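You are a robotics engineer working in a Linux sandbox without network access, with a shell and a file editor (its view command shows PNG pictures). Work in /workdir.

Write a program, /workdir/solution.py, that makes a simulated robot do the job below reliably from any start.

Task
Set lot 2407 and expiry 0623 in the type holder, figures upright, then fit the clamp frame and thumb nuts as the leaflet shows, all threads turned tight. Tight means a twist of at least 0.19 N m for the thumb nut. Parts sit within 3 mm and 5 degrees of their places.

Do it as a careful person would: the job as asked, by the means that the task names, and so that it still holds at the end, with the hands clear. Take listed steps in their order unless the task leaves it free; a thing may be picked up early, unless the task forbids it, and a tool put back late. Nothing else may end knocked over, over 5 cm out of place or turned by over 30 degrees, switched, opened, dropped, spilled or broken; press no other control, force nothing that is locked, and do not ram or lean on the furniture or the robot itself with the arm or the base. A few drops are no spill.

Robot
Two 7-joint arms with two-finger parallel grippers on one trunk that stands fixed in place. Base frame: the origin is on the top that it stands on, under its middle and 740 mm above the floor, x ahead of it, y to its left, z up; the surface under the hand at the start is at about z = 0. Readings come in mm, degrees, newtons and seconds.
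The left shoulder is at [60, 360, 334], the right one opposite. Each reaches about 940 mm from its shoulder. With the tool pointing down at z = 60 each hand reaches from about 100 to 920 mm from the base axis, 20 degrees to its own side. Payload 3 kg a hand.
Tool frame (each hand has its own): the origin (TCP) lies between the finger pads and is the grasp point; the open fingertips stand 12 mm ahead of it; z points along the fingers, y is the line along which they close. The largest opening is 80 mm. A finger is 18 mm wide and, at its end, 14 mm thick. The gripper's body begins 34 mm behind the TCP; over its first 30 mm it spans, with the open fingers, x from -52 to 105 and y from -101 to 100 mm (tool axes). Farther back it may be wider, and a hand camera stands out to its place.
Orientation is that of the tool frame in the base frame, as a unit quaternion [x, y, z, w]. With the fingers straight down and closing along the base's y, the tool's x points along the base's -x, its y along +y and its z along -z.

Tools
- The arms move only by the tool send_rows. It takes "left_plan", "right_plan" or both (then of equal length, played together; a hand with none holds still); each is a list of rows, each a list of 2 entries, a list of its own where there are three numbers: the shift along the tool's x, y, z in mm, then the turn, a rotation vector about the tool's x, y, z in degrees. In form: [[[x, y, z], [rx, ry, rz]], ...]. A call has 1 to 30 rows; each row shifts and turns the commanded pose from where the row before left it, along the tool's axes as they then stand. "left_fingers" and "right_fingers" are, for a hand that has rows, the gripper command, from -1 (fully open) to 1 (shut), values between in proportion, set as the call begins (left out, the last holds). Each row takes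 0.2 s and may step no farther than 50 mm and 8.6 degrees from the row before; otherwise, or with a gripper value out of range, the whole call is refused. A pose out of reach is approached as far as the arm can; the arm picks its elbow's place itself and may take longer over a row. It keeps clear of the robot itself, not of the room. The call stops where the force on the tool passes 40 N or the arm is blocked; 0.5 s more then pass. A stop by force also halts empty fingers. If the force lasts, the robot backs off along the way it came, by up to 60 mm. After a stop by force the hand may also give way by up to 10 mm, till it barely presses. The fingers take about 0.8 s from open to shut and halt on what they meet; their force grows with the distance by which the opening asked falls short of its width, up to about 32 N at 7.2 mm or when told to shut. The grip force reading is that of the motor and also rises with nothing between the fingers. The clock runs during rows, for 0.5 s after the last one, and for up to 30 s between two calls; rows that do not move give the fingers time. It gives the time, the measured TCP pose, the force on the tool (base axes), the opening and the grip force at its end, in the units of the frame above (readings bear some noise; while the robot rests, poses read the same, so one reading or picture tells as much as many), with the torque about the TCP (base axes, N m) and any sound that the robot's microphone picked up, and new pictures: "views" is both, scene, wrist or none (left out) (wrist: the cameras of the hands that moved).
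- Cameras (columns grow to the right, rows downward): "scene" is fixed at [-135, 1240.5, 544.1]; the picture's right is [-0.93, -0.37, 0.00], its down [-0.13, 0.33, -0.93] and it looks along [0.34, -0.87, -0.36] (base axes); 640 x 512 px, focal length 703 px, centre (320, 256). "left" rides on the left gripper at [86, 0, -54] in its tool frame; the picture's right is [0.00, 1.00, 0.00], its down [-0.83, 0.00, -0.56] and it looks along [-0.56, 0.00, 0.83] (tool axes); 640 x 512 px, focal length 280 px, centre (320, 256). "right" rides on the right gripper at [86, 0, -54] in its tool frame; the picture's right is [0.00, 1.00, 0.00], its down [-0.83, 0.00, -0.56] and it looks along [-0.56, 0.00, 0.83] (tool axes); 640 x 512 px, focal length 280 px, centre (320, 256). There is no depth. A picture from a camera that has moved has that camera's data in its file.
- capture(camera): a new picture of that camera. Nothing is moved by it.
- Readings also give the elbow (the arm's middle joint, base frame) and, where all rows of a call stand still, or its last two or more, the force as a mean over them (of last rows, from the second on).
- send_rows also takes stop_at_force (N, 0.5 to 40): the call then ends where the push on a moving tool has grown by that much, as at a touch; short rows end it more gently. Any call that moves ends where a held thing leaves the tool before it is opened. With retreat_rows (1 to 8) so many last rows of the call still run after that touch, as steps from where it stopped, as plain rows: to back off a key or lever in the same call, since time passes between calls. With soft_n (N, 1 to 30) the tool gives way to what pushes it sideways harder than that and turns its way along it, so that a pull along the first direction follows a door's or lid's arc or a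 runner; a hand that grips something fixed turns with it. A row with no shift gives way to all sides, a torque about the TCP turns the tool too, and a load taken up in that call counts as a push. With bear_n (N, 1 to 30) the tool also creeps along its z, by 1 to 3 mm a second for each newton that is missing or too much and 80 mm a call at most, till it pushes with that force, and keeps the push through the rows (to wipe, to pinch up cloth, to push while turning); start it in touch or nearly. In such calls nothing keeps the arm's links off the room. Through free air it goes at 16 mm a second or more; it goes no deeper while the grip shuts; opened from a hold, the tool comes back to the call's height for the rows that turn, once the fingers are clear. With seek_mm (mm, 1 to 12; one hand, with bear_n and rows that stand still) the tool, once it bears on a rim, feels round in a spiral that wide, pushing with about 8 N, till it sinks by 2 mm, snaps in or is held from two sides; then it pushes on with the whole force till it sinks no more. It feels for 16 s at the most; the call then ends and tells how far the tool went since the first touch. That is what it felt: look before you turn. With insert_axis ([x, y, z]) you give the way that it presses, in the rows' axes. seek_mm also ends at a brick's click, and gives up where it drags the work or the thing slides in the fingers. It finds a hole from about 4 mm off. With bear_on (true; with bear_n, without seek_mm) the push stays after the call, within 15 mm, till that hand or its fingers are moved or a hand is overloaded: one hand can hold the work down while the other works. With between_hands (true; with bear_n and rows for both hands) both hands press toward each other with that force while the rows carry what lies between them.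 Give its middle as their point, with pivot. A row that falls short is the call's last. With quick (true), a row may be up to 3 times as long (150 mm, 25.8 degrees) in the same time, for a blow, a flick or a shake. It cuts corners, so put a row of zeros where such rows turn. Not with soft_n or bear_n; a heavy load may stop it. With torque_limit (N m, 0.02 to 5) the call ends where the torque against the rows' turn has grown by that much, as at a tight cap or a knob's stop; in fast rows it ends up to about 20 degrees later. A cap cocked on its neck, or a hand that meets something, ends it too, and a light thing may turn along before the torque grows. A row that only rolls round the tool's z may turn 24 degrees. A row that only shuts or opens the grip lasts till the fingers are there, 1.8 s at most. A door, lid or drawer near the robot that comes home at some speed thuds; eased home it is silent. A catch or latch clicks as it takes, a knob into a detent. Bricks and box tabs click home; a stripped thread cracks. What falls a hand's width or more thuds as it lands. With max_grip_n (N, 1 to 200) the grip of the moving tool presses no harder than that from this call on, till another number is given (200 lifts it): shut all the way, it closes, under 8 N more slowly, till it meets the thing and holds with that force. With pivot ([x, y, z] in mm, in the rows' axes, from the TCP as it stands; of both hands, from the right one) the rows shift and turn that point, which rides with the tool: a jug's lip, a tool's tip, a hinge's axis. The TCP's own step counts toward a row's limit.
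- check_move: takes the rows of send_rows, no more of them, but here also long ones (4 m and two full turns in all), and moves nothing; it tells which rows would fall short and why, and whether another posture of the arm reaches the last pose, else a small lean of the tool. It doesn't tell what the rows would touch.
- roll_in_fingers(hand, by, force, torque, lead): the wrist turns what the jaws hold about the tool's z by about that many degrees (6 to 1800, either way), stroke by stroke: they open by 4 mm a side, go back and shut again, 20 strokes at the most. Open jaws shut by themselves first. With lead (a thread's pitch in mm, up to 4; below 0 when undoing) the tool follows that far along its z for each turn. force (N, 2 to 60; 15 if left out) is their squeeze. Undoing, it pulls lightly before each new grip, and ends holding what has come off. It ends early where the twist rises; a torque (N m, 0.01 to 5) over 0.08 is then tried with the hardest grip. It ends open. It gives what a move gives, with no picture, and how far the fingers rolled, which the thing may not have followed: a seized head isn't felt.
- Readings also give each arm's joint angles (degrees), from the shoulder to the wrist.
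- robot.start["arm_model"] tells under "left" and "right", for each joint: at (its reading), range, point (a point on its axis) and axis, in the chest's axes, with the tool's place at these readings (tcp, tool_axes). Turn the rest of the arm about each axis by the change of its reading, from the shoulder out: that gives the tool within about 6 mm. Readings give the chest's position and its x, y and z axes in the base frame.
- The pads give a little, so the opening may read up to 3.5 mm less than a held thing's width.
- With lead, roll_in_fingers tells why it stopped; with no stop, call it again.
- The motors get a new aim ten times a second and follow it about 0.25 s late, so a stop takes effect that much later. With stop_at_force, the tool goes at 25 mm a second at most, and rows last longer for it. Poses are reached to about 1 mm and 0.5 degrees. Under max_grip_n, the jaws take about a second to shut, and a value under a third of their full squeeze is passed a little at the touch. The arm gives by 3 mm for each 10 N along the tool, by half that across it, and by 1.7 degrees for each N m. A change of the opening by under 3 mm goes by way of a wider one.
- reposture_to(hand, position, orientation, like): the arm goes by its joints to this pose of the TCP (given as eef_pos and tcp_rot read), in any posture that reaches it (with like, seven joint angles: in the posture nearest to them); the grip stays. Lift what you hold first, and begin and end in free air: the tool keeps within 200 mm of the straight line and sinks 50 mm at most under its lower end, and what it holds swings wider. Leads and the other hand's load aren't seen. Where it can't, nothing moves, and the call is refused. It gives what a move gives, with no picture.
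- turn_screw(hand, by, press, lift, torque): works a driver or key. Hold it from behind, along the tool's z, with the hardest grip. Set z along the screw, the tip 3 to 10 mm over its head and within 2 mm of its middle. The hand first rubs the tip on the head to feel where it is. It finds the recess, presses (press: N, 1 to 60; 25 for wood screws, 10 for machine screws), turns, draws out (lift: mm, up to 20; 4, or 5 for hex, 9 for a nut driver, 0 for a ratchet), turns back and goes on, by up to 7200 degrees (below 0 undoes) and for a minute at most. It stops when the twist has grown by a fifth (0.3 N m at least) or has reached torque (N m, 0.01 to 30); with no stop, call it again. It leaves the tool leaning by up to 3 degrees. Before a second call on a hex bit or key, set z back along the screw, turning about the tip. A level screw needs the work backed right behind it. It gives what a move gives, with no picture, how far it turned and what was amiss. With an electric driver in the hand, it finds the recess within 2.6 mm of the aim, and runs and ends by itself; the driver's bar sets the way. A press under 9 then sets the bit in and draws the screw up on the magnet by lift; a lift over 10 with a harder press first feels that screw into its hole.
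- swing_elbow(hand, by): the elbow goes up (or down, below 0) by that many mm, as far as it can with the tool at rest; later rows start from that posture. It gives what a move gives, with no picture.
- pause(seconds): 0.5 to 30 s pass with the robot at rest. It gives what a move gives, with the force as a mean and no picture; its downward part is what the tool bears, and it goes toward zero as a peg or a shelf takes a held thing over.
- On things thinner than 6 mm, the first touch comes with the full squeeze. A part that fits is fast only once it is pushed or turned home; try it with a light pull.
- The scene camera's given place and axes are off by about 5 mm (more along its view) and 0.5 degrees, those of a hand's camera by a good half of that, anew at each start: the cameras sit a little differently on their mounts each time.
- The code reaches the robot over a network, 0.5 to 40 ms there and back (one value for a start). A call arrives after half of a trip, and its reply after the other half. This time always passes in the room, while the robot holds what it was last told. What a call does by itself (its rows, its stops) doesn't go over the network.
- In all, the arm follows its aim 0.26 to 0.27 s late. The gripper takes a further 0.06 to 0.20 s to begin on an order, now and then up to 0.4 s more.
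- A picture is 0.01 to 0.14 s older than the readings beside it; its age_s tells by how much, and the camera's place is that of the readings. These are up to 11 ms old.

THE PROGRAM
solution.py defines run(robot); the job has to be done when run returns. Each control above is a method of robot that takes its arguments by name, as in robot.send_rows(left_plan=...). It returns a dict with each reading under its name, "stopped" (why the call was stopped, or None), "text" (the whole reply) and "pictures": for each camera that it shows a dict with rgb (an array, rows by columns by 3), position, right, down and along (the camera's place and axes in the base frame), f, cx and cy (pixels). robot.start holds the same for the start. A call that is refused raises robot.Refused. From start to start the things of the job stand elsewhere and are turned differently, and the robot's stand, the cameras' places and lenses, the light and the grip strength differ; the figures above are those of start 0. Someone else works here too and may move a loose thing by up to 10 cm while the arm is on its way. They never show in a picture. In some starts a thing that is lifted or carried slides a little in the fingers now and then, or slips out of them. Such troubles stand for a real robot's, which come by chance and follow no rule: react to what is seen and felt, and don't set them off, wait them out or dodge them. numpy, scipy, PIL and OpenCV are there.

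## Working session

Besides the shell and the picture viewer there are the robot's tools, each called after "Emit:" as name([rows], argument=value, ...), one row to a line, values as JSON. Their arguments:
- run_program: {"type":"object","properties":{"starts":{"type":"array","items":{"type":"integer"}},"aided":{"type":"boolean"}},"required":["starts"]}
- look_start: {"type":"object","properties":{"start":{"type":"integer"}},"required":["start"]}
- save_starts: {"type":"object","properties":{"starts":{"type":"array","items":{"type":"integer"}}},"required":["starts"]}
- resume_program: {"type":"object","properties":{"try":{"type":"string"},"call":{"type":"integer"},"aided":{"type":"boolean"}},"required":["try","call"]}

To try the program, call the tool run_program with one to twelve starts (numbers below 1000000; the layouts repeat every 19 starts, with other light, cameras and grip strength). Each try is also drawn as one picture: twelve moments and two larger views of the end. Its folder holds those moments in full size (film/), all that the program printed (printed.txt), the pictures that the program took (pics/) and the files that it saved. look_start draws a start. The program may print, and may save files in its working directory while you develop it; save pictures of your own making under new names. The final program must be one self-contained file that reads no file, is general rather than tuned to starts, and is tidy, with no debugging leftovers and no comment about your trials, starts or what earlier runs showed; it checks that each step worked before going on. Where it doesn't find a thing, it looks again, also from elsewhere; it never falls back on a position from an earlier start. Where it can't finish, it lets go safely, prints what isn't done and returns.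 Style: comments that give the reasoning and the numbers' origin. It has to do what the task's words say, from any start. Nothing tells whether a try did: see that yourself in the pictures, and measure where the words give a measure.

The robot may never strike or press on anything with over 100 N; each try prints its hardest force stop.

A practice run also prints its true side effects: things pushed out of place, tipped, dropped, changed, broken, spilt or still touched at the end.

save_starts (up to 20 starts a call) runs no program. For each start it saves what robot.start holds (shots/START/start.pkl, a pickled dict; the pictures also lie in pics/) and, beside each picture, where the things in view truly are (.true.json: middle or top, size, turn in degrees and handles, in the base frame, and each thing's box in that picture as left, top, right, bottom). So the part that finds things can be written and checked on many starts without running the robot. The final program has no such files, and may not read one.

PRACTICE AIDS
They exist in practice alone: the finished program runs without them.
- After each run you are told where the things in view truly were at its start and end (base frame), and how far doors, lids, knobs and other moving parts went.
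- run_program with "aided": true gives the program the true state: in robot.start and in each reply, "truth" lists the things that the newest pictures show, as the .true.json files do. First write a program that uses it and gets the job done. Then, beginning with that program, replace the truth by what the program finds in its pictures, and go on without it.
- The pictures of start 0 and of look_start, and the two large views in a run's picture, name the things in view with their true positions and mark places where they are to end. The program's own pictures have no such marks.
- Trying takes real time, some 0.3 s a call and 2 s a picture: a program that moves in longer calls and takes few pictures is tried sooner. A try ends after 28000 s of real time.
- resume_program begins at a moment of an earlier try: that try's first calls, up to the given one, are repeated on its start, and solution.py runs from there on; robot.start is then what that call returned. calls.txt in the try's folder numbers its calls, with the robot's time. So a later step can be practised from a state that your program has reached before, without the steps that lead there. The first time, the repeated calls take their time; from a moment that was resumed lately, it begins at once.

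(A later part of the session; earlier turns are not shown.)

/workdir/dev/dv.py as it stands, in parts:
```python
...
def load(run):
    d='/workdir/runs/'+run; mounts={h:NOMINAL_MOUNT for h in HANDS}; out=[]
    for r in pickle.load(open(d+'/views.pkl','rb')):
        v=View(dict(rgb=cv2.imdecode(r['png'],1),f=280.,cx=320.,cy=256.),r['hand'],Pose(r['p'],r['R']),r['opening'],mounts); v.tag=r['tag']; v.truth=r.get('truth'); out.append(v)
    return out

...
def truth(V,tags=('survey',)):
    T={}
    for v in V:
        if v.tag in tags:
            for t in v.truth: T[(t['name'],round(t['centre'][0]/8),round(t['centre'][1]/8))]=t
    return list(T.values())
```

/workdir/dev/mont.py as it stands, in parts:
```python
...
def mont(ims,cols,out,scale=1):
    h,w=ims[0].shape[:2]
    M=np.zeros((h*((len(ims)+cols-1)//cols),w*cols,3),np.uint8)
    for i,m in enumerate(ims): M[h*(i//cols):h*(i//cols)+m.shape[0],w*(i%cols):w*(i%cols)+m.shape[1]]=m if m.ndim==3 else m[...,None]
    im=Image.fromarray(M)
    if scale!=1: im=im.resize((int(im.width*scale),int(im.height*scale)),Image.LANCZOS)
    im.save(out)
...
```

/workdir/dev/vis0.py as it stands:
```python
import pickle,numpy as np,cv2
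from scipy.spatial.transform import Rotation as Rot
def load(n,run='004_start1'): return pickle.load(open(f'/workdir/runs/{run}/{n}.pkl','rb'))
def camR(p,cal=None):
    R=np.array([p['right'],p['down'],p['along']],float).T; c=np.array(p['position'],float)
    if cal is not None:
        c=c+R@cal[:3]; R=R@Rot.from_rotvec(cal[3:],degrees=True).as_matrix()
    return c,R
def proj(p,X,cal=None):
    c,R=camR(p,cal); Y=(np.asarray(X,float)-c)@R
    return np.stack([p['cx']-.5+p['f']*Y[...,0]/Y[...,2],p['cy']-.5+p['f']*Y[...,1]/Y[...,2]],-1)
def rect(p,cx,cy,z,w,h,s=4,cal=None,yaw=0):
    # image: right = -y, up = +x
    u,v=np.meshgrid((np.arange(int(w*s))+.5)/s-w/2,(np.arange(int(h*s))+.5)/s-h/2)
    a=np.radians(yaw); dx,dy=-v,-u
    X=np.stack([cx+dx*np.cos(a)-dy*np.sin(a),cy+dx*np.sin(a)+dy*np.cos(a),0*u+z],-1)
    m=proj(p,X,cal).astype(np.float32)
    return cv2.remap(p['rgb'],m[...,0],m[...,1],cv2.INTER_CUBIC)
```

```bash
cd /workdir && cat src/00_head.py src/10_geometry.py src/20_arms.py
```

```text
"""Set lot 2407 and expiry 0623 in the type holder, fit the clamp frame and tighten the thumb nuts."""

from itertools import product

import cv2
import numpy as np
from numpy.linalg import norm
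from scipy import ndimage
from scipy.optimize import least_squares
from scipy.spatial.transform import Rotation

# ---------------------------------------------------------------------------
# Geometry. Millimetres and degrees, in the base frame unless said otherwise.
# ---------------------------------------------------------------------------

X, Y, Z = np.eye(3)


def vec(*values):
    return np.array(values, float)


def rot(axis, degrees):
    """Rotation matrices about a coordinate axis (0, 1, 2); takes arrays of angles."""
    a = np.radians(np.asarray(degrees, float))
    i, j, k = axis, (axis + 1) % 3, (axis + 2) % 3
    R = np.zeros(a.shape + (3, 3))
    R[..., i, i] = 1
    R[..., j, j] = R[..., k, k] = np.cos(a)
    R[..., k, j] = np.sin(a)
    R[..., j, k] = -np.sin(a)
    return R


def turn(rotvec):
    return Rotation.from_rotvec(rotvec, degrees=True).as_matrix()


def rotvec(R):
    return Rotation.from_matrix(R).as_rotvec(degrees=True)


def apply(R, v):
    return (R @ np.asarray(v, float)[..., None])[..., 0]


def flip(R):
    return np.swapaxes(R, -1, -2)


def wrap(degrees):
    return (degrees + 180) % 360 - 180


def unit(v):
    return v / np.maximum(norm(v, axis=-1, keepdims=True), 1e-9)


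def heading(v):
    return np.degrees(np.arctan2(v[1], v[0]))


def angle_between(a, b):
    return np.degrees(np.arccos(np.clip(unit(a) @ unit(b), -1, 1)))


def down(yaw, lean=0):
    """Tool pointing down. Yaw 0 closes along the base's y; a positive lean lifts the camera."""
    return rot(2, yaw) @ np.diag([-1.0, 1.0, -1.0]) @ rot(1, lean)


class Pose:
    """A place and an orientation; a @ b chains them, a(points) carries points."""

    def __init__(self, p, R=None):
        self.p = np.array(p, float)
        self.R = np.eye(3) if R is None else np.array(R, float)

    def __matmul__(self, other):
        return Pose(self(other.p), self.R @ other.R)

    def __call__(self, points):
        return np.asarray(points, float) @ self.R.T + self.p

    def inverse(self):
        return Pose(-self.R.T @ self.p, self.R.T)

    def shifted(self, by):
        return Pose(self.p + by, self.R)

    def nudged(self, step):
        """Shifted by step[:3] and turned about its own origin by step[3:], in base axes."""
        return Pose(self.p + step[:3], turn(step[3:]) @ self.R)

    @property
    def yaw(self):
        return heading(self.R[:, 0])


def flat_pose(x, y, z, yaw):
    return Pose((x, y, z), rot(2, yaw))


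class Boxes:
    """A set of oriented boxes: centres c, axes R and half sizes h."""

    def __init__(self, c, R, h):
        self.c, self.R, self.h = c, R, h

    @staticmethod
    def spanning(*spans):
        """From rows of (x0, x1, y0, y1, z0, z1)."""
        s = np.array(spans, float).reshape(-1, 3, 2)
        return Boxes(s.mean(2), np.tile(np.eye(3), (len(s), 1, 1)), abs(s[..., 1] - s[..., 0]) / 2)

    @staticmethod
    def join(sets):
        return Boxes(*(np.concatenate([getattr(b, k) for b in sets]) for k in 'cRh'))

    def at(self, pose):
        return Boxes(pose(self.c), pose.R @ self.R, self.h)

    def corners(self):
        signs = np.array(list(product((-1, 1), repeat=3)))
        return (self.c[:, None] + (signs * self.h[:, None]) @ flip(self.R)).reshape(-1, 3)

    def distance(self, points):
        """Signed distance of points (..., 3) to each box: (..., boxes)."""
        d = abs(np.einsum('...bi,bij->...bj', points[..., None, :] - self.c, self.R)) - self.h
        return norm(np.maximum(d, 0), axis=-1) + np.minimum(d.max(-1), 0)

    def gap(self, p, R, other, reach=40.0):
        """Least gap, up to reach, between `other` and these boxes carried to each of n poses.

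        The widest of the 15 separating axes of two boxes never overstates their distance.
        """
        c = p[:, None] + self.c @ flip(R)
        n, a, b = np.nonzero(other.distance(c) - norm(self.h, axis=1)[:, None] < reach)
        A, B = flip(R[n] @ self.R[a]), flip(other.R[b])
        axes = np.concatenate([A, B, np.cross(A[:, :, None], B[:, None]).reshape(-1, 9, 3)], 1)
        length = norm(axes, axis=-1)
        apart = (abs(apply(axes, c[n, a] - other.c[b])) - apply(abs(axes @ flip(A)), self.h[a])
                 - apply(abs(axes @ flip(B)), other.h[b]))
        apart = np.where(length > 1e-3, apart / np.maximum(length, 1e-3), -np.inf)
        least = np.full(len(p), reach)
        np.minimum.at(least, n, apart.max(1, initial=-np.inf))
        return least

    def blocks(self, start, ends, margin=0.0):
        """Whether the sight lines from one point to each of `ends` pass through any box."""
        o = np.einsum('bi,bij->bj', start - self.c, self.R)
        d = np.einsum('ni,bij->nbj', ends - start, self.R)
        d = np.where(abs(d) < 1e-9, 1e-9, d)
        t0, t1 = (-self.h - margin - o) / d, (self.h + margin - o) / d
        enter, leave = np.minimum(t0, t1).max(-1), np.maximum(t0, t1).min(-1)
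        return ((enter < leave) & (enter < 1) & (leave > 0)).any(1)


# ---------------------------------------------------------------------------
# The arms: kinematics and what they take up.
# ---------------------------------------------------------------------------

HANDS = ('left', 'right')
SIDE = {'left': 1.0, 'right': -1.0}

# Link lengths and joint ranges are those of robot.start["arm_model"]. They are written for the
# right arm; in its joint readings the left arm is the mirror image.
SHOULDER = vec(60, -360, 334)
UPPER_ARM, FOREARM, WRIST_TO_TCP = vec(82.5, 0, 316), vec(-82.5, 0, 384), vec(-88, 0, 207)
JOINT_LOW = vec(-164, -99, -164, 6, -164, -33, -209)
JOINT_HIGH = vec(164, 99, 164, 174, 164, 179, 119)
# Leaning back with the hand 600 mm up, an idle arm leaves the whole table to the other one.
PARKED = vec(20, -42, 0, 118, 0, 84, 20)

FINGERTIP = 12.0  # the fingertips stand this far ahead of the TCP
FINGER_HALF_WIDTH = 9.0
OPEN = 80.0

# The camera mast between the arms, as balls (centre, radius), sized by where check_move halts.
MAST = [((-27, 0, z), 40) for z in (20, 45, 70, 95)] + [((-62, 0, z), 24) for z in range(140, 1100, 40)]
# The robot itself refuses to come nearer than about 30 mm to its own body.
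SELF_GAP, SELF_GAP_EASY = 22.0, 55.0


def mirror(hand):
    return np.diag([1.0, -SIDE[hand], 1.0])


def hand_boxes(opening):
    """The gripper in its tool frame: the data sheet's spans, split up where the hand is hollow."""
    spans = [(-32, 32, -101, 101, -100, -34),  # palm
             (-52, -32, -101, 101, -70, -41),  # its back
             (72, 88, -18, 18, -80, -46),  # camera, in two steps as it sits aslant
             (72, 105, -18, 18, -80, -55),
             (32, 80, -12, 12, -100, -58),  # camera stalk
             (-46, 46, -46, 46, -150, -100)]  # flange
    for s in (-1, 1):
        inner = s * opening / 2
        spans += [(-9, 9, inner, inner + 14 * s, -2, FINGERTIP),
                  (-10, 10, inner, inner + 20 * s, -16, -2),
                  (-11, 11, inner, inner + 27 * s, -34, -16)]
    return Boxes.spanning(*spans)


# Balls round the links: (link, centre in that link's frame, radius), from the base outward.
LINK_BALLS = ([(0, (0, 0, z), 73) for z in (-314, -274, -234)] + [(0, (-80, 0, -290), 85)]
              + [(0, (0, 0, z), 68) for z in (-190, -140, -90)]
              + [(1, (0, y, 0), 68) for y in (-65, 0, 65)]
              + [(2, c, 64) for c in ((0, 0, 110), (0, 0, 190), (30, 0, 270))]
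              + [(3, (0, y, 0), 62) for y in (-55, 55)]
              + [(3, (-82.5, 0, z), 62) for z in (90, 160)]
              + [(4, (0, 0, -140), 68), (4, (0, 0, -70), 72), (4, (0, 0, 0), 72)]
              + [(5, (-88, 0, z), 54) for z in (-10, 50)])
BALL_RADII = vec(*(r for _, _, r in LINK_BALLS))
LOWER_BALLS = np.array([link <= 2 for link, _, _ in LINK_BALLS])
MOVING_BALLS = np.array([link >= 2 for link, _, _ in LINK_BALLS])
WRIST_BALLS = np.array([link >= 4 for link, _, _ in LINK_BALLS])


def forward(hand, q):
    """TCP places, tool orientations and link ball centres for joint readings (..., 7)."""
    R1 = rot(2, q[..., 0])
    R2 = R1 @ rot(1, q[..., 1]) @ rot(2, q[..., 2])
    elbow = SHOULDER + apply(R2, UPPER_ARM)
    R3 = R2 @ rot(1, q[..., 3])
    wrist = elbow + apply(R3, FOREARM)
    R4 = R3 @ rot(2, q[..., 4])
    R5 = R4 @ rot(1, q[..., 5])
    links = [(SHOULDER, np.broadcast_to(np.eye(3), R1.shape)), (SHOULDER, R1), (SHOULDER, R2),
             (elbow, R3), (wrist, R4), (wrist, R5)]
    balls = np.stack([links[k][0] + apply(links[k][1], c) for k, c, _ in LINK_BALLS], -2)
    M = mirror(hand)
    return (wrist + apply(R5, WRIST_TO_TCP)) @ M, M @ R5 @ rot(2, q[..., 6]) @ M, balls @ M


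def postures(hand, pose):
    """The joint readings that reach a tool pose, in closed form for every 2 degrees of joint 7."""
    M = mirror(hand)
    j7 = np.arange(JOINT_LOW[6] + 2, JOINT_HIGH[6] - 1, 2)
    R5 = M @ pose.R @ M @ rot(2, -j7)
    reach = M @ pose.p - apply(R5, WRIST_TO_TCP) - SHOULDER
    # The distance from shoulder to wrist fixes the elbow's bend.
    cosine = ((reach ** 2).sum(1) - UPPER_ARM @ UPPER_ARM - FOREARM @ FOREARM) / (2 * norm(UPPER_ARM) * norm(FOREARM))
    j4 = np.degrees(np.arccos(np.clip(cosine, -1, 1))) + angle_between(UPPER_ARM, FOREARM)
    # The same line, seen from the forearm and from the wrist, fixes joints 5 and 6.
    seen3, seen5 = apply(rot(1, -j4), UPPER_ARM) + FOREARM, apply(flip(R5), reach)
    ratio = seen3[:, 2] / np.hypot(seen5[:, 0], seen5[:, 2])
    found = []
    for branch in (-1, 1):
        j6 = wrap(np.degrees(branch * np.arccos(np.clip(ratio, -1, 1)) - np.arctan2(seen5[:, 0], seen5[:, 2])))
        j5 = wrap(heading(seen3.T) - heading(apply(rot(1, j6), seen5).T))
        R2 = R5 @ rot(1, -j6) @ rot(2, -j5) @ rot(1, -j4)
        for s in (-1, 1):
            j1, j3 = heading(s * R2[:, :2, 2].T), heading((-s * R2[:, 2, 0], s * R2[:, 2, 1]))
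            j2 = s * np.degrees(np.arccos(np.clip(R2[:, 2, 2], -1, 1)))
            found.append(np.stack([j1, j2, j3, j4, j5, j6, j7], 1)[(abs(cosine) < 1) & (abs(ratio) < 1)])
    q = np.concatenate(found)
    return q[((q > JOINT_LOW + 2) & (q < JOINT_HIGH - 2)).all(1)]


def strain(q):
    """How awkward postures are: near a joint's end, nearly stretched, or swung far round."""
    room = np.minimum(q - JOINT_LOW, JOINT_HIGH - q) / vec(25, 25, 25, 10, 25, 20, 20)
    return (3 * (np.maximum(1 - room, 0) ** 2).sum(-1) + (np.maximum(55 - q[..., 3], 0) / 15) ** 2
            + 0.5 * ((q[..., [0, 2, 4]] / 100) ** 2).sum(-1))


def self_gap(hand, q, other_q):
    """Least gap of an arm, in n postures, to its own lower links, the mast and the other arm."""
    p, R, balls = forward(hand, q)
    other_p, _, other_balls = forward(other_hand(hand), other_q)
    fixed = np.vstack([other_balls, other_p, [c for c, _ in MAST]])
    fixed_radii = np.concatenate([BALL_RADII, [120], [r for _, r in MAST]])
    lower, lower_radii = balls[:, LOWER_BALLS], BALL_RADII[LOWER_BALLS]
    gaps = [norm(balls[:, MOVING_BALLS, None] - fixed, axis=-1) - BALL_RADII[MOVING_BALLS, None] - fixed_radii,
            norm(balls[:, WRIST_BALLS, None] - lower[:, None], axis=-1) - BALL_RADII[WRIST_BALLS, None] - lower_radii]
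    gripper = hand_boxes(30)
    for centres, radii in ((fixed, fixed_radii), (lower, lower_radii)):
        gaps.append(gripper.distance((centres - p[:, None]) @ R) - radii[:, None])
    return np.min([g.min((1, 2)) for g in gaps], 0)


def other_hand(hand):
    return 'left' if hand == 'right' else 'right'
```

```bash
cd /workdir && cat src/30_view.py src/60_rig.py
```

```text
# ---------------------------------------------------------------------------
# Pictures from the hand cameras.
# ---------------------------------------------------------------------------

# The data sheet's camera mount; its axes are the picture's right, down and viewing direction.
NOMINAL_MOUNT = Pose((86, 0, -54), rot(1, -34.2) @ rot(2, 90))


class View:
    """One picture. Its camera rides on the tool pose by `mounts`, so a later calibration counts."""

    def __init__(self, picture, hand, tool, opening, mounts):
        self.rgb, self.f = picture['rgb'], picture['f']
        self.centre = vec(picture['cx'], picture['cy']) - 0.5  # to pixel indices
        self.hand, self.tool, self.opening, self.mounts = hand, tool, opening, mounts
        self.layers = {}

    @property
    def camera(self):
        return self.tool @ self.mounts[self.hand]

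    def project(self, points, camera=None):
        camera = camera or self.camera
        local = (np.asarray(points, float) - camera.p) @ camera.R
        return self.centre + self.f * local[..., :2] / np.maximum(local[..., 2:], 1.0)

    def rays(self, pixels):
        xy = (np.asarray(pixels, float) - self.centre) / self.f
        return unit(np.concatenate([xy, np.ones_like(xy[..., :1])], -1)) @ self.camera.R.T

    def on_level(self, pixels, z):
        """Where the sight lines of pixels meet the level z."""
        d, eye = self.rays(pixels), self.camera.p
        return eye + d * (z - eye[2]) / np.minimum(d[..., 2:], -1e-3)

    def layer(self, name):
        """'free' (not hidden by the gripper), 'grey', or how 'brass' or 'blue' each pixel is."""
        if not self.layers:
            free = np.zeros(self.rgb.shape[:2], np.uint8)
            free[4:-32, 4:-4] = 1  # the palm shows along the lower edge
            fingers = hand_boxes(self.opening).at(self.tool).corners().reshape(-1, 8, 3)[-6:]
            hidden = np.zeros_like(free)
            for corners in fingers:
                cv2.fillConvexPoly(hidden, cv2.convexHull(self.project(corners).astype(np.int32)), 1)
            free[cv2.dilate(hidden, np.ones((5, 5))) > 0] = 0
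            # Most of any picture is grey table or steel, which gives the colour cast and exposure.
            rgb = cv2.GaussianBlur(self.rgb.astype(np.float32), (0, 0), 0.7) + 1
            some = rgb[::4, ::4][free[::4, ::4] > 0]
            rgb /= np.median(some / some.mean(1, keepdims=True), 0) * np.median(some.mean(1))
            r, b = rgb[..., 0], rgb[..., 2]
            warmth = (r - b) / (r + b + 0.15)
            self.layers = {'free': free, 'grey': rgb.mean(2), 'brass': warmth}
        return -self.layers['brass'] if name == 'blue' else self.layers[name]

    def sample(self, name, pixels):
        """A layer's values at pixel positions (..., 2); zero off the picture."""
        return ndimage.map_coordinates(self.layer(name), [pixels[..., 1], pixels[..., 0]],
                                       order=0 if name == 'free' else 1)

    def shows(self, points, pixels=None):
        pixels = self.project(points) if pixels is None else pixels
        return self.sample('free', pixels.reshape(-1, 2)).reshape(pixels.shape[:-1]) > 0


# ---------------------------------------------------------------------------
# Moving the arms. One arm works at a time while the other is parked.
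# ---------------------------------------------------------------------------

STILL = [[0, 0, 0], [0, 0, 0]]
TRAVEL_GAP = 18.0  # kept between a travelling hand or its load and the things on the table


class Trouble(Exception):
    """A step did not work; the caller looks again and tries anew."""


class Rig:
    def __init__(self, robot, room):
        self.robot, self.reading = robot, robot.start
        self.room = room  # returns the boxes of everything on the table
        self.mounts = {hand: NOMINAL_MOUNT for hand in HANDS}
        self.active = None
        self.load = None  # boxes of what the active hand holds, in its tool frame

    # Readings

    def pose(self, hand):
        return Pose(self.reading[f'{hand}_eef_pos'], Rotation.from_quat(self.reading[f'{hand}_tcp_rot']).as_matrix())

    def joints(self, hand):
        return np.array(self.reading[f'{hand}_joint angles'], float)

    def opening(self, hand):
        return float(self.reading[f'{hand}_finger_gap'])

    def call(self, control, **arguments):
        """Runs a control; returns why it was stopped, or None."""
        try:
            self.reading = getattr(self.robot, control)(**arguments)
        except self.robot.Refused as refusal:
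            raise Trouble(f'{control} was refused: {refusal}') from None
        return self.reading['stopped']

    # Straight moves

    def send(self, hand, rows, opening=None, **options):
        if opening is not None:
            options[f'{hand}_fingers'] = float(np.clip(1 - 2 * opening / OPEN, -1, 1))
        return self.call('send_rows', **{f'{hand}_plan': rows}, **options)

    @staticmethod
    def rows(start, goal, step, turn_step=6.0):
        """Equal rows that take the tool straight from start to goal."""
        shift, spin = goal.p - start.p, rotvec(start.R.T @ goal.R)
        n = max(1, int(np.ceil(max(norm(shift) / step, norm(spin) / turn_step))))
        return [[(shift @ start.R @ turn(spin * i / n) / n).tolist(), (spin / n).tolist()] for i in range(n)]

    def line(self, hand, goal, step=20.0, **options):
        """Moves straight to goal by `step` a row; returns why it was stopped, or None."""
        rows = self.rows(self.pose(hand), goal, step)
        for i in range(0, len(rows), 30):
            stopped = self.send(hand, rows[i:i + 30], **options)
            if stopped:
                return stopped
        return None

    def passable(self, hand, goals):
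        """Whether the robot says it can follow straight lines through these poses."""
        poses = [self.pose(hand)] + goals
        rows = [self.rows(a, b, 4000, 360)[0] for a, b in zip(poses, poses[1:])]
        return 'fall short' not in self.robot.check_move(**{f'{hand}_plan': rows})['text']

    def set_fingers(self, hand, opening, **options):
        # Still rows give the fingers their 0.8 s for the full stroke and up to 0.4 s to begin.
        rows = 3 + int(abs(opening - self.opening(hand)) / 20)
        return self.send(hand, [STILL] * rows, opening, **options)

    def photograph(self, hand):
        """A picture with the arm at rest, so that it belongs to the pose read beside it."""
        self.send(hand, [STILL] * 2, views='wrist')
        return View(self.reading['pictures'][hand], hand, self.pose(hand), self.opening(hand), self.mounts)

    # Choosing postures

    def outline(self, opening):
        """The gripper with whatever it holds."""
        return Boxes.join([hand_boxes(opening)] + ([self.load] if self.load else []))

    @staticmethod
    def link_gap(hand, q, room):
        balls = forward(hand, q)[2][:, MOVING_BALLS]
        return (room.distance(balls).min(-1) - BALL_RADII[MOVING_BALLS]).min(1)

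    def posture_for(self, hand, poses, near=None):
        """(cost, joints) of the best posture at the first pose that leads on through the others."""
        room, onward, q = self.room(), None, None
        for pose in reversed(poses):
            later, q = q, postures(hand, pose)
            if not len(q):
                return None
            q = q[np.argsort(strain(q))[:90]]
            gap = self_gap(hand, q, PARKED)
            cost = strain(q) + 3 * (np.maximum(SELF_GAP_EASY - gap, 0) / (SELF_GAP_EASY - SELF_GAP)) ** 2
            if onward is not None:
                change = abs(q[:, None] - later).max(-1)
                cost = cost + np.where(change < 35, onward + (change / 25) ** 2, np.inf).min(1)
            keep = (gap > SELF_GAP) & (self.link_gap(hand, q, room) > 3) & np.isfinite(cost)
            if not keep.any():
                return None
            q, onward = q[keep], cost[keep]
        cost = onward / len(poses)
        if near is not None:
            cost = cost + abs(q - near) @ vec(1, 1, 1, 1, 1, 1, 0.4) / 500
        return cost.min(), q[cost.argmin()]

    def effort(self, hand, poses):
        """Like posture_for, but counting the way there from where the arms are now."""
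        found = self.posture_for(hand, poses, self.joints(hand) if hand == self.active else PARKED)
        return found and (found[0] + 0.4 * (hand != self.active), found[1])

    # Travelling by the joints

    def sweep_is_clear(self, hand, q0, q1, room):
        t = np.linspace(0, 1, 3 + int(abs(q1 - q0).max() / 5))[:, None]
        q = q0 + t * (q1 - q0)
        p, R, _ = forward(hand, q)
        along = unit(p[-1] - p[0])
        nearest = p[0] + np.clip((p - p[0]) @ along, 0, norm(p[-1] - p[0]))[:, None] * along
        # reposture_to takes a way of its own once the tool strays 200 mm or sinks 50 mm.
        if norm(p - nearest, axis=1).max() > 160 or p[:, 2].min() < min(p[0, 2], p[-1, 2]) - 35:
            return False
        for gaps, wanted in ((self.outline(self.opening(hand)).gap(p, R, room), TRAVEL_GAP),
                             (self.link_gap(hand, q, room), TRAVEL_GAP),
                             (self_gap(hand, q, self.joints(other_hand(hand))), 40.0)):
            if gaps.min() < min(wanted, gaps[0] - 1, gaps[-1] - 1):
                return False
        return True

    def route(self, hand, q0, q1, room, depth=3):
        """Postures that lead from q0 to q1, by way of the open air over the table's middle."""
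        if self.sweep_is_clear(hand, q0, q1, room):
            return [q1]
        middle = (q0 + q1) / 2
        p, R, _ = forward(hand, middle)
        hub = vec(340, 130 * SIDE[hand], 340)
        for share in (0.2, 0.5, 1.0)[:3 * (depth > 0)]:
            via = Pose(p + share * (hub - p), R)
            q = postures(hand, via)
            if not len(q) or self.outline(self.opening(hand)).gap(via.p[None], R[None], room)[0] < TRAVEL_GAP:
                continue
            q = q[np.argsort(norm(q - middle, axis=1) + 20 * strain(q))[:25]]
            q = q[self_gap(hand, q, self.joints(other_hand(hand))) > 42]
            first = len(q) and self.route(hand, q0, q[0], room, depth - 1)
            second = first and self.route(hand, q[0], q1, room, depth - 1)
            if second:
                return first + second
        return None

    def travel(self, hand, goal, parking=False):
        """Takes an arm to a posture, after parking the other arm."""
        if self.active not in (None, hand):
            self.travel(self.active, PARKED, parking=True)
        self.active = hand
        way = self.route(hand, self.joints(hand), goal, self.room())
        if not way:
            raise Trouble('no clear way for the arm')
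        for q in way:
            self.hop(hand, q)
        if parking:
            self.active = None

    def hop(self, hand, q, splits=3):
        """One sweep of the joints. A refused sweep is halved, till a straight line is much the same."""
        p, R, _ = forward(hand, q)
        try:
            stopped = self.call('reposture_to', hand=hand, position=p.tolist(),
                                orientation=Rotation.from_matrix(R).as_quat().tolist(), like=q.tolist())
        except Trouble:
            here = self.pose(hand)
            if norm(p - here.p) > 90 or norm(rotvec(here.R.T @ R)) > 45:
                if not splits:
                    raise
                self.hop(hand, (self.joints(hand) + q) / 2, splits - 1)
                return self.hop(hand, q, splits - 1)
            if not self.passable(hand, [Pose(p, R)]):
                raise
            stopped = self.line(hand, Pose(p, R), 30)
        if stopped:
            raise Trouble(stopped)

    def withdraw(self):
        """From the start poses, which may be just over the leaflet: up and back, then park."""
        for hand in HANDS:
            start = self.pose(hand)
            self.line(hand, Pose((start.p[0] - 40, start.p[1], max(start.p[2], 340) + 60), start.R), 40)
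        for hand in HANDS:
            self.travel(hand, PARKED, parking=True)

    # Looking

    def look(self, target, distance, wish, hands=HANDS, opening=OPEN):
        """Photographs a point from the reachable camera pose that best suits wish(yaw, lean, sight).

        wish gives a cost, or None to rule the pose out. Returns None where there is no such pose.
        """
        room, options = self.room(), []
        for yaw, lean in product(range(-180, 180, 15), (-20, -10, 0, 10, 20, 34, 45)):
            camera = Pose((0, 0, 0), down(yaw, lean)) @ NOMINAL_MOUNT
            sight = camera.R[:, 2]
            cost = wish(yaw, lean, sight)
            if cost is not None:
                options.append((cost, Pose(target - distance * sight - camera.p, down(yaw, lean))))
        options.sort(key=lambda option: option[0])
        gaps = hand_boxes(opening).gap(np.array([o.p for _, o in options]), np.array([o.R for _, o in options]), room)
        found = []
        for (cost, pose), gap in zip(options, gaps):
            if len(found) >= 8 or found and cost > min(f[0] for f in found):
                break
            if gap > TRAVEL_GAP:
                efforts = [(self.effort(hand, [pose]), hand) for hand in hands]
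                found += [(cost + e[0], hand, e[1]) for e, hand in efforts if e]
        for _, hand, q in sorted(found, key=lambda f: f[0])[:4]:
            try:
                self.travel(hand, q)
                if abs(self.opening(hand) - opening) > 3:
                    self.set_fingers(hand, opening)
                return self.photograph(hand)
            except Trouble:
                continue
        return None


def facing(yaw_wanted, lean_wanted):
    """A wish for Rig.look: this way of holding the hand, or the nearest that can be had."""
    return lambda yaw, lean, sight: abs(wrap(yaw - yaw_wanted)) / 25 + abs(lean - lean_wanted) / 12
```

```bash
cd /workdir && cat dev/dv.py dev/mont.py dev/gather.py dev/fit_holder.py
```

```text
import pickle,glob,sys,os
exec(''.join(open(f).read() for f in sorted(glob.glob('/workdir/src/*.py'))))
from mont import mont
np.set_printoptions(suppress=True,precision=2,linewidth=200)
def load(run):
    d='/workdir/runs/'+run; mounts={h:NOMINAL_MOUNT for h in HANDS}; out=[]
    for r in pickle.load(open(d+'/views.pkl','rb')):
        v=View(dict(rgb=cv2.imdecode(r['png'],1),f=280.,cx=320.,cy=256.),r['hand'],Pose(r['p'],r['R']),r['opening'],mounts); v.tag=r['tag']; v.truth=r.get('truth'); out.append(v)
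    return out

RUNS=['009_start0']+[f'010_start{i}' for i in (3,5,10,11,13,16,17)]
def truth(V,tags=('survey',)):
    T={}
    for v in V:
        if v.tag in tags:
            for t in v.truth: T[(t['name'],round(t['centre'][0]/8),round(t['centre'][1]/8))]=t
    return list(T.values())
import pickle,numpy as np,sys
from PIL import Image
def mont(ims,cols,out,scale=1):
    h,w=ims[0].shape[:2]
    M=np.zeros((h*((len(ims)+cols-1)//cols),w*cols,3),np.uint8)
    for i,m in enumerate(ims): M[h*(i//cols):h*(i//cols)+m.shape[0],w*(i%cols):w*(i%cols)+m.shape[1]]=m if m.ndim==3 else m[...,None]
    im=Image.fromarray(M)
    if scale!=1: im=im.resize((int(im.width*scale),int(im.height*scale)),Image.LANCZOS)
    im.save(out)
if __name__=='__main__':
    mont([pickle.load(open(f'{n}.pkl','rb'))['rgb'] for n in sys.argv[3:]],int(sys.argv[2]),sys.argv[1])
import pickle, time
def run(robot):
    import sys; sys.stdout=open('log.txt','w',buffering=1)
    T={}; boxes={'table':Boxes.spanning((-200,800,-800,800,-50,0)),'low':Boxes.spanning((60,560,-520,520,0,36)),
      'leaflet':Boxes.spanning((0,200,-600,600,0,300)).at(Pose((430,0,0),rot(1,27)))}
    rig=Rig(robot,lambda:Boxes.join(list(boxes.values())))
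    call=rig.call
    def logged(control,**a):
        t=time.time()
        try: r=call(control,**a)
        except Trouble as e: print('REFUSED',rig.joints(a['hand']).round(),np.round(a['like']),e); raise
        if control=='reposture_to':
            h=a['hand']; print('rep',h,np.round(a['like']),'dq',abs(rig.joints(h)-a['like']).max().round(1),'t',rig.reading['t'],round(time.time()-t,1))
        if r: print('STOP',r)
        return r
    rig.call=logged
    views=[]
    def keep(v,tag):
        if v is None: print('NOVIEW',tag); return
        tr=rig.reading['truth']
        for t in tr: T[(t['name'],round(t['centre'][0]/8),round(t['centre'][1]/8))]=t
        views.append(dict(tag=tag,png=cv2.imencode('.png',v.rgb)[1],hand=v.hand,p=v.tool.p,R=v.tool.R,opening=v.opening,truth=tr))
    t0=time.time()
    rig.withdraw()
    for hand in HANDS:
        s=SIDE[hand]
        for x,y,lean in ((480,380,15),(480,110,15),(225,70,34),(260,330,34)):
            keep(rig.look(vec(x,s*y,0),285,facing(0,lean),(hand,)),'survey')
    things=list(T.values())
    b=[t for t in things if t['name']=='type board'][0]; l=[t for t in things if t['name']=='code leaflet'][0]
    H=flat_pose(*b['centre'][:2],0,b['yaw']+90)@Pose((-105,-275,0))
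    boxes['leaflet']=Boxes.spanning((0,150,-210,210,0,300)).at(flat_pose(*l['centre'][:2],0,l['yaw']+90)@Pose((-97,0,0),rot(1,27)))
    del boxes['low']; boxes['holder']=Boxes.spanning((-18,18,-133,133,0,50)).at(H)
    for i,t in enumerate(things):
        if t['name']!='code leaflet': boxes[i]=Boxes(np.zeros((1,3)),np.eye(3)[None],np.array([t['size']])/2).at(flat_pose(*t['centre'],t['yaw']))
    for hand in HANDS[::-1]:
        s=SIDE[hand]
        for yaw,lean in ((0,20),(-90*s,0),(180,10)):
            keep(rig.look(H((0,0,32)),160,facing(yaw,lean),(hand,)),'cal')
    for t in sorted(things,key=lambda t:-t['centre'][1]):
        if ('figure' in t['name'] and not any(k in t['name'] for k in('one','five','eight'))) or 'nut' in t['name'] or 'one' in t['name']:
            c=vec(*t['centre'])
            v=rig.look(c,135,lambda y,l,s:abs(l-15)/15); keep(v,'close')
            if v is None: continue
            s0=v.camera.R[:,2]
            keep(rig.look(c,135,lambda y,l,s:max(0,50-angle_between(s,s0))/10+abs(l+5)/20),'close')
        if 'clamp' in t['name']:
            keep(rig.look(vec(*t['centre']),200,facing(0,20)),'frame')
    print('time',time.time()-t0,time.process_time())
    pickle.dump(views,open('views.pkl','wb'))
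from vis0 import *; from mont import mont
from scipy.optimize import least_squares
from scipy.ndimage import map_coordinates, gaussian_filter
def gray(p):
    if 'g' not in p: p['g']=gaussian_filter(p['rgb'].astype(np.float32).mean(2),0.7)
    return p['g']
def find(p,P,N,T,cal,rng,img=None,pol=True,minm=3):
    a=proj(p,P,cal); t=proj(p,P+0.1*T,cal)-a; n=proj(p,P+.1*N,cal)-a
    m=np.stack([-t[:,1],t[:,0]],1); m/=np.linalg.norm(m,axis=1)[:,None]; m*=np.sign((m*n).sum(1))[:,None]
    s=np.arange(-rng-1,rng+1.01,.5); Q=a[:,None]+s[None,:,None]*m[:,None]
    I=map_coordinates(gray(p) if img is None else img,[Q[...,1],Q[...,0]],order=1,mode='nearest')
    G=I[:,2:]-I[:,:-2]; s=s[1:-1]
    if not pol: G=abs(G)
    k=np.argmax(G[:,1:-1],1)+1; i=np.arange(len(k)); g0,g1,g2=G[i,k-1],G[i,k],G[i,k+1]
    d=s[k]+.5*.5*(g0-g2)/np.minimum(g0-2*g1+g2,-1e-6)
    ok=(g1>minm)&(g1>=g0)&(g1>=g2)&(a[:,0]>5)&(a[:,0]<635)&(a[:,1]>5)&(a[:,1]<490)&~((a[:,1]>325)&(abs(a[:,0]-320)>95))
    return a+d[:,None]*m,m,ok
def rectpts(cx,cy,z,hx,hy,n=5,sgn=1):
    P=[];N=[];T=[]
    for f in np.linspace(-.7,.7,n):
        for s in(-1,1):
            P+=[[cx+s*hx,cy+f*hy,z],[cx+f*hx,cy+s*hy,z]];N+=[[s*sgn,0,0],[0,s*sgn,0]];T+=[[0,1,0],[1,0,0]]
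    return P,N,T
def model(x):
    X,Y,yaw,z,pitch,first,hw,hd,L,W=x[:10]
    P=[];N=[];T=[]
    for s in(-1,1):
        for k in range(4):
            a,b,c=rectpts(0,s*(first+k*pitch),z,hd,hw);P+=a;N+=b;T+=c
    a,b,c=rectpts(0,0,z,W,L,12,-1);P+=a;N+=b;T+=c
    R=Rot.from_euler('z',yaw,degrees=True).as_matrix()
    return np.array(P)@R.T+[X,Y,0],np.array(N)@R.T,np.array(T)@R.T
if __name__=='__main__':
  pics=[load(f'h{i}','005_start1') for i in range(9)]
  np.set_printoptions(suppress=True,linewidth=200); x=np.array([260,-48.2,0,29,19,15.5,7.5,11.5,133,18,-1.8,-.5,6.3,0,0,0.])
  for it,(use,rng) in enumerate([([0,1,2],9),([0,1,2],6),([0,1,2],4),(range(9),8),(range(9),5),(range(9),3),(range(9),2),(range(9),2)]):
    P,N,T=model(x); obs=[(pics[i],)+find(pics[i],P,N,T,x[10:],rng) for i in use]
    x0=x.copy()
    def res(x,split=False):
        P,_,_=model(x)
        r=[((proj(p,P[ok],x[10:])-q[ok])*m[ok]).sum(1) for p,q,m,ok in obs]
        if split: return r
        return np.concatenate(r+[x[10:13]/2,x[13:]/.3]+([(x-x0)[4:10]*20] if it<2 else []))
    x=least_squares(res,x,loss='cauchy',f_scale=.5).x
    print(x.round(2),[(len(r),round(float(np.median(abs(r))),2)) for r in res(x,True)])
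  for p in pics[:4]:
    c,R=camR(p); t,Rt=p['tcp']; print(((c-t)@Rt).round(2),Rot.from_matrix(Rt.T@R).as_rotvec(degrees=True).round(2))
  np.save('cal1.npy',x)
```

```bash
cd /workdir/dev && mkdir -p /tmp/v && cat > /tmp/a.py <<'E'
import sys; sys.path.insert(0,'/workdir/dev')
from dv import *
V=load('010_start13')
print([(i,v.tag,v.hand) for i,v in enumerate(V)])
mont([v.rgb for v in V[:8]],4,'/tmp/v/a.png',0.75)
mont([v.rgb for v in V[8:14]],3,'/tmp/v/b.png',0.9)
for t in truth(V): print(t)
E
python /tmp/a.py; nproc; free -g
```

```text
[(0, 'survey', 'left'), (1, 'survey', 'left'), (2, 'survey', 'left'), (3, 'survey', 'left'), (4, 'survey', 'right'), (5, 'survey', 'right'), (6, 'survey', 'right'), (7, 'survey', 'right'), (8, 'cal', 'right'), (9, 'cal', 'right'), (10, 'cal', 'right'), (11, 'cal', 'left'), (12, 'cal', 'left'), (13, 'cal', 'left'), (14, 'close', 'right'), (15, 'close', 'right'), (16, 'close', 'right'), (17, 'close', 'right'), (18, 'close', 'right'), (19, 'close', 'right'), (20, 'close', 'right'), (21, 'close', 'right'), (22, 'close', 'right'), (23, 'close', 'right'), (24, 'close', 'right'), (25, 'close', 'right'), (26, 'close', 'right'), (27, 'close', 'right'), (28, 'close', 'right'), (29, 'close', 'right'), (30, 'close', 'right'), (31, 'close', 'right'), (32, 'close', 'left'), (33, 'close', 'left'), (34, 'close', 'left'), (35, 'close', 'left'), (36, 'frame', 'left')]
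{'name': 'figure two type', 'centre': [383.0, 156.0, 14.0], 'size': [14.0, 22.0, 28.0], 'yaw': -108.0, 'tilt': 0, 'foot_top_z': [0.0, 28.0]}
{'name': 'figure four type', 'centre': [350.0, 15.0, 14.0], 'size': [14.0, 22.0, 28.0], 'yaw': 97.0, 'tilt': 0, 'foot_top_z': [0.0, 28.0]}
{'name': 'figure zero type', 'centre': [457.0, 281.0, 14.0], 'size': [14.0, 22.0, 28.0], 'yaw': -34.0, 'tilt': 0, 'foot_top_z': [0.0, 28.0]}
{'name': 'figure seven type', 'centre': [187.0, 323.0, 14.0], 'size': [14.0, 22.0, 28.0], 'yaw': -140.0, 'tilt': 0, 'foot_top_z': [0.0, 28.0]}
{'name': 'figure zero type', 'centre': [168.0, 191.0, 10.0], 'size': [14.0, 22.0, 28.0], 'yaw': 41.0, 'tilt': 102, 'foot_top_z': [-3.0, 24.0]}
{'name': 'figure six type', 'centre': [217.0, 269.0, 7.0], 'size': [14.0, 22.0, 28.0], 'yaw': 64.0, 'tilt': 90, 'foot_top_z': [0.0, 14.0]}
{'name': 'figure two type', 'centre': [323.0, -112.0, 14.0], 'size': [14.0, 22.0, 28.0], 'yaw': 98.0, 'tilt': 0, 'foot_top_z': [0.0, 28.0]}
{'name': 'figure three type', 'centre': [323.0, 119.0, 14.0], 'size': [14.0, 22.0, 28.0], 'yaw': -52.0, 'tilt': 0, 'foot_top_z': [0.0, 28.0]}
{'name': 'blue clamp frame', 'centre': [327.0, -293.0, 18.0], 'size': [266.0, 36.0, 8.0], 'yaw': -95.0, 'tilt': 0, 'foot_top_z': [14.0, 22.0]}
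{'name': 'thumb nut', 'centre': [301.0, 10.0, 9.0], 'size': [26.0, 25.0, 18.0], 'yaw': -79.0, 'tilt': 0, 'foot_top_z': [0.0, 18.0]}
{'name': 'thumb nut', 'centre': [69.0, -110.0, 9.0], 'size': [26.0, 25.0, 18.0], 'yaw': -179.0, 'tilt': 0, 'foot_top_z': [0.0, 18.0]}
{'name': 'figure one type', 'centre': [340.0, 291.0, 22.0], 'size': [14.0, 22.0, 28.0], 'yaw': -90.0, 'tilt': 0, 'foot_top_z': [8.0, 36.0]}
{'name': 'figure five type', 'centre': [290.0, 291.0, 22.0], 'size': [14.0, 22.0, 28.0], 'yaw': -90.0, 'tilt': 0, 'foot_top_z': [8.0, 36.0]}
{'name': 'type board', 'centre': [315.0, 275.0, 7.0], 'size': [196.0, 96.0, 13.0], 'yaw': -90.0, 'tilt': 0, 'foot_top_z': [0.0, 13.0]}
{'name': 'type brush', 'centre': [585.0, 520.0, 17.0], 'size': [95.0, 36.0, 34.0], 'yaw': -100.0, 'tilt': 0, 'foot_top_z': [0.0, 34.0]}
{'name': 'figure eight type', 'centre': [290.0, 195.0, 22.0], 'size': [14.0, 22.0, 28.0], 'yaw': -90.0, 'tilt': 0, 'foot_top_z': [8.0, 36.0]}
{'name': 'code leaflet', 'centre': [545.0, 0.0, 133.0], 'size': [420.0, 193.0, 265.0], 'yaw': -94.0, 'tilt': 0, 'foot_top_z': [0.0, 265.0]}
{'name': 'frame rest', 'centre': [327.0, -293.0, 7.0], 'size': [140.0, 56.0, 14.0], 'yaw': -95.0, 'tilt': 0, 'foot_top_z': [0.0, 14.0]}
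{'name': 'magnifying glass', 'centre': [585.0, -500.0, 9.0], 'size': [190.0, 83.0, 18.0], 'yaw': -70.0, 'tilt': 0, 'foot_top_z': [0.0, 18.0], 'handles': [[569.0, -455.0, 9.0]]}
2
               total        used        free      shared  buff/cache   available
Mem:               3           0           3           0           0           3
Swap:              0           0           0
```

View /tmp/v/a.png

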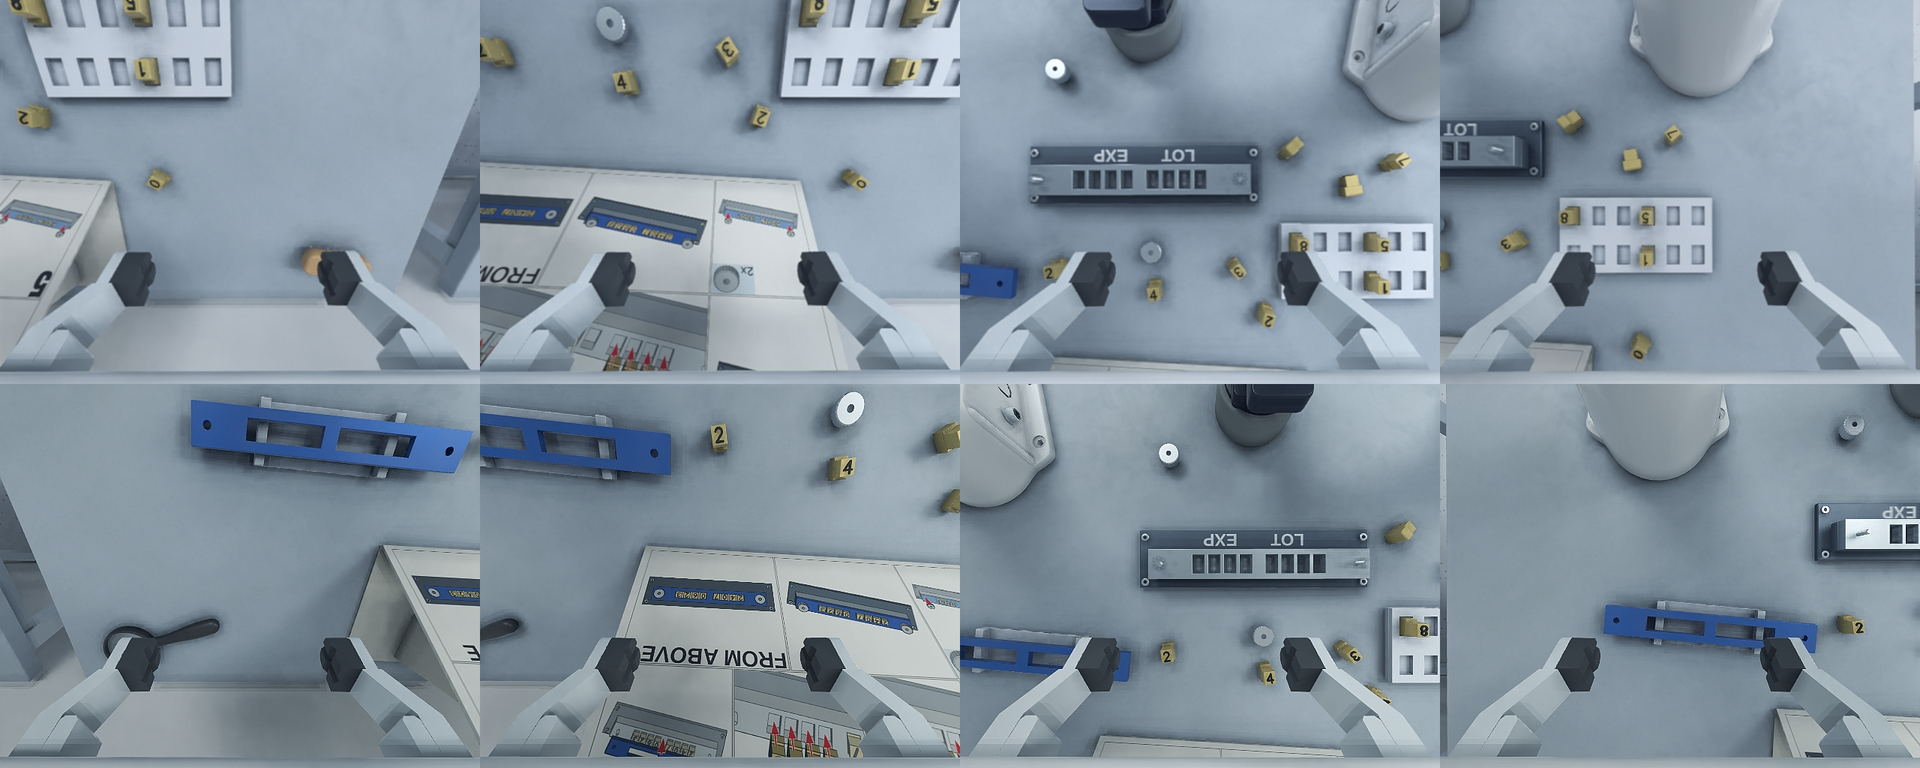

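View /tmp/v/b.png

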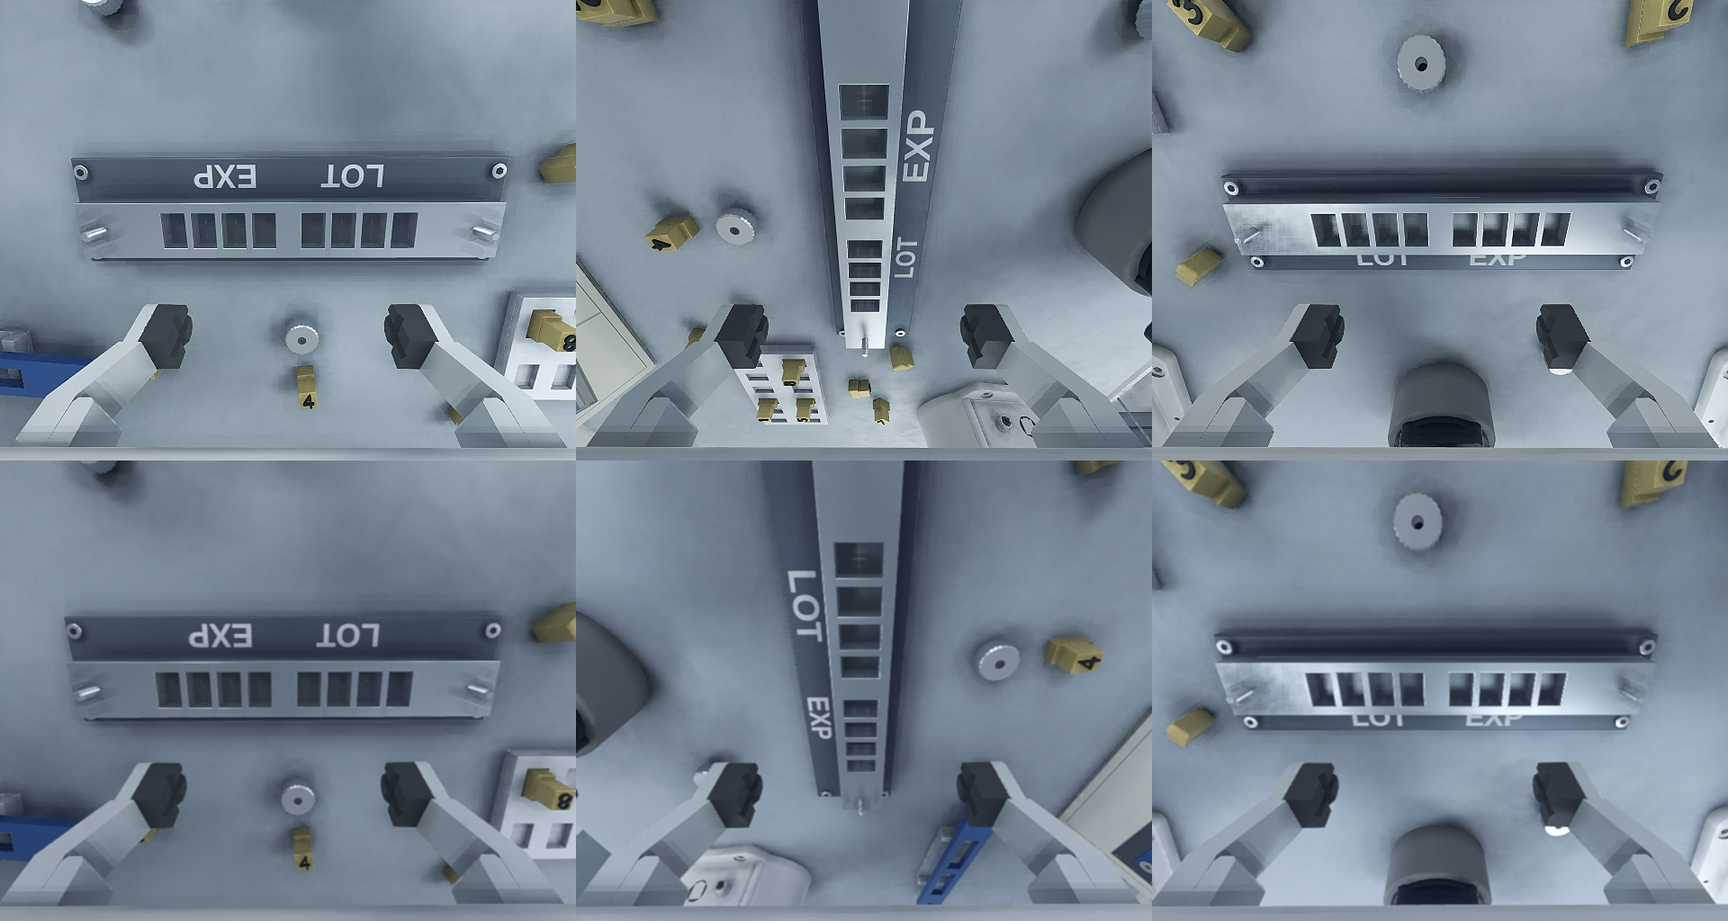

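```bash
cd /workdir/dev && cat > /tmp/a.py <<'E'
import sys; sys.path.insert(0,'/workdir/dev')
from dv import *
for i in range(0,19,2):
    s=pickle.load(open(f'/workdir/shots/{i}/start.pkl','rb'))
    print(i,[(k,round(p['f'],2),p['cx'],p['cy']) for k,p in s['pictures'].items()])
V=load('010_start13')
ims=[v.rgb[156:356,220:420] for v in V if v.tag=='close']
mont(ims,8,'/tmp/v/a.png',1.2)
E
python /tmp/a.py; ls /workdir/runs/010_start13/pics | head -5
```

```text
0 [('scene', 703.4, 320.0, 256.0), ('right', 280.0, 320.0, 256.0), ('left', 280.0, 320.0, 256.0)]
2 [('scene', 673.1, 320.0, 256.0), ('right', 280.0, 320.0, 256.0), ('left', 280.0, 320.0, 256.0)]
4 [('scene', 703.4, 320.0, 256.0), ('right', 280.0, 320.0, 256.0), ('left', 280.0, 320.0, 256.0)]
6 [('scene', 540.1, 320.0, 256.0), ('right', 280.0, 320.0, 256.0), ('left', 280.0, 320.0, 256.0)]
8 [('scene', 703.4, 320.0, 256.0), ('right', 280.0, 320.0, 256.0), ('left', 280.0, 320.0, 256.0)]
10 [('scene', 310.6, 320.0, 256.0), ('right', 280.0, 320.0, 256.0), ('left', 280.0, 320.0, 256.0)]
12 [('scene', 675.3, 320.0, 256.0), ('right', 280.0, 320.0, 256.0), ('left', 280.0, 320.0, 256.0)]
14 [('scene', 518.6, 320.0, 256.0), ('right', 280.0, 320.0, 256.0), ('left', 280.0, 320.0, 256.0)]
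16 [('scene', 486.0, 320.0, 256.0), ('right', 280.0, 320.0, 256.0), ('left', 280.0, 320.0, 256.0)]
18 [('scene', 703.4, 320.0, 256.0), ('right', 280.0, 320.0, 256.0), ('left', 280.0, 320.0, 256.0)]
000_left.json
000_left.png
000_right.json
000_right.png
000_scene.json
```

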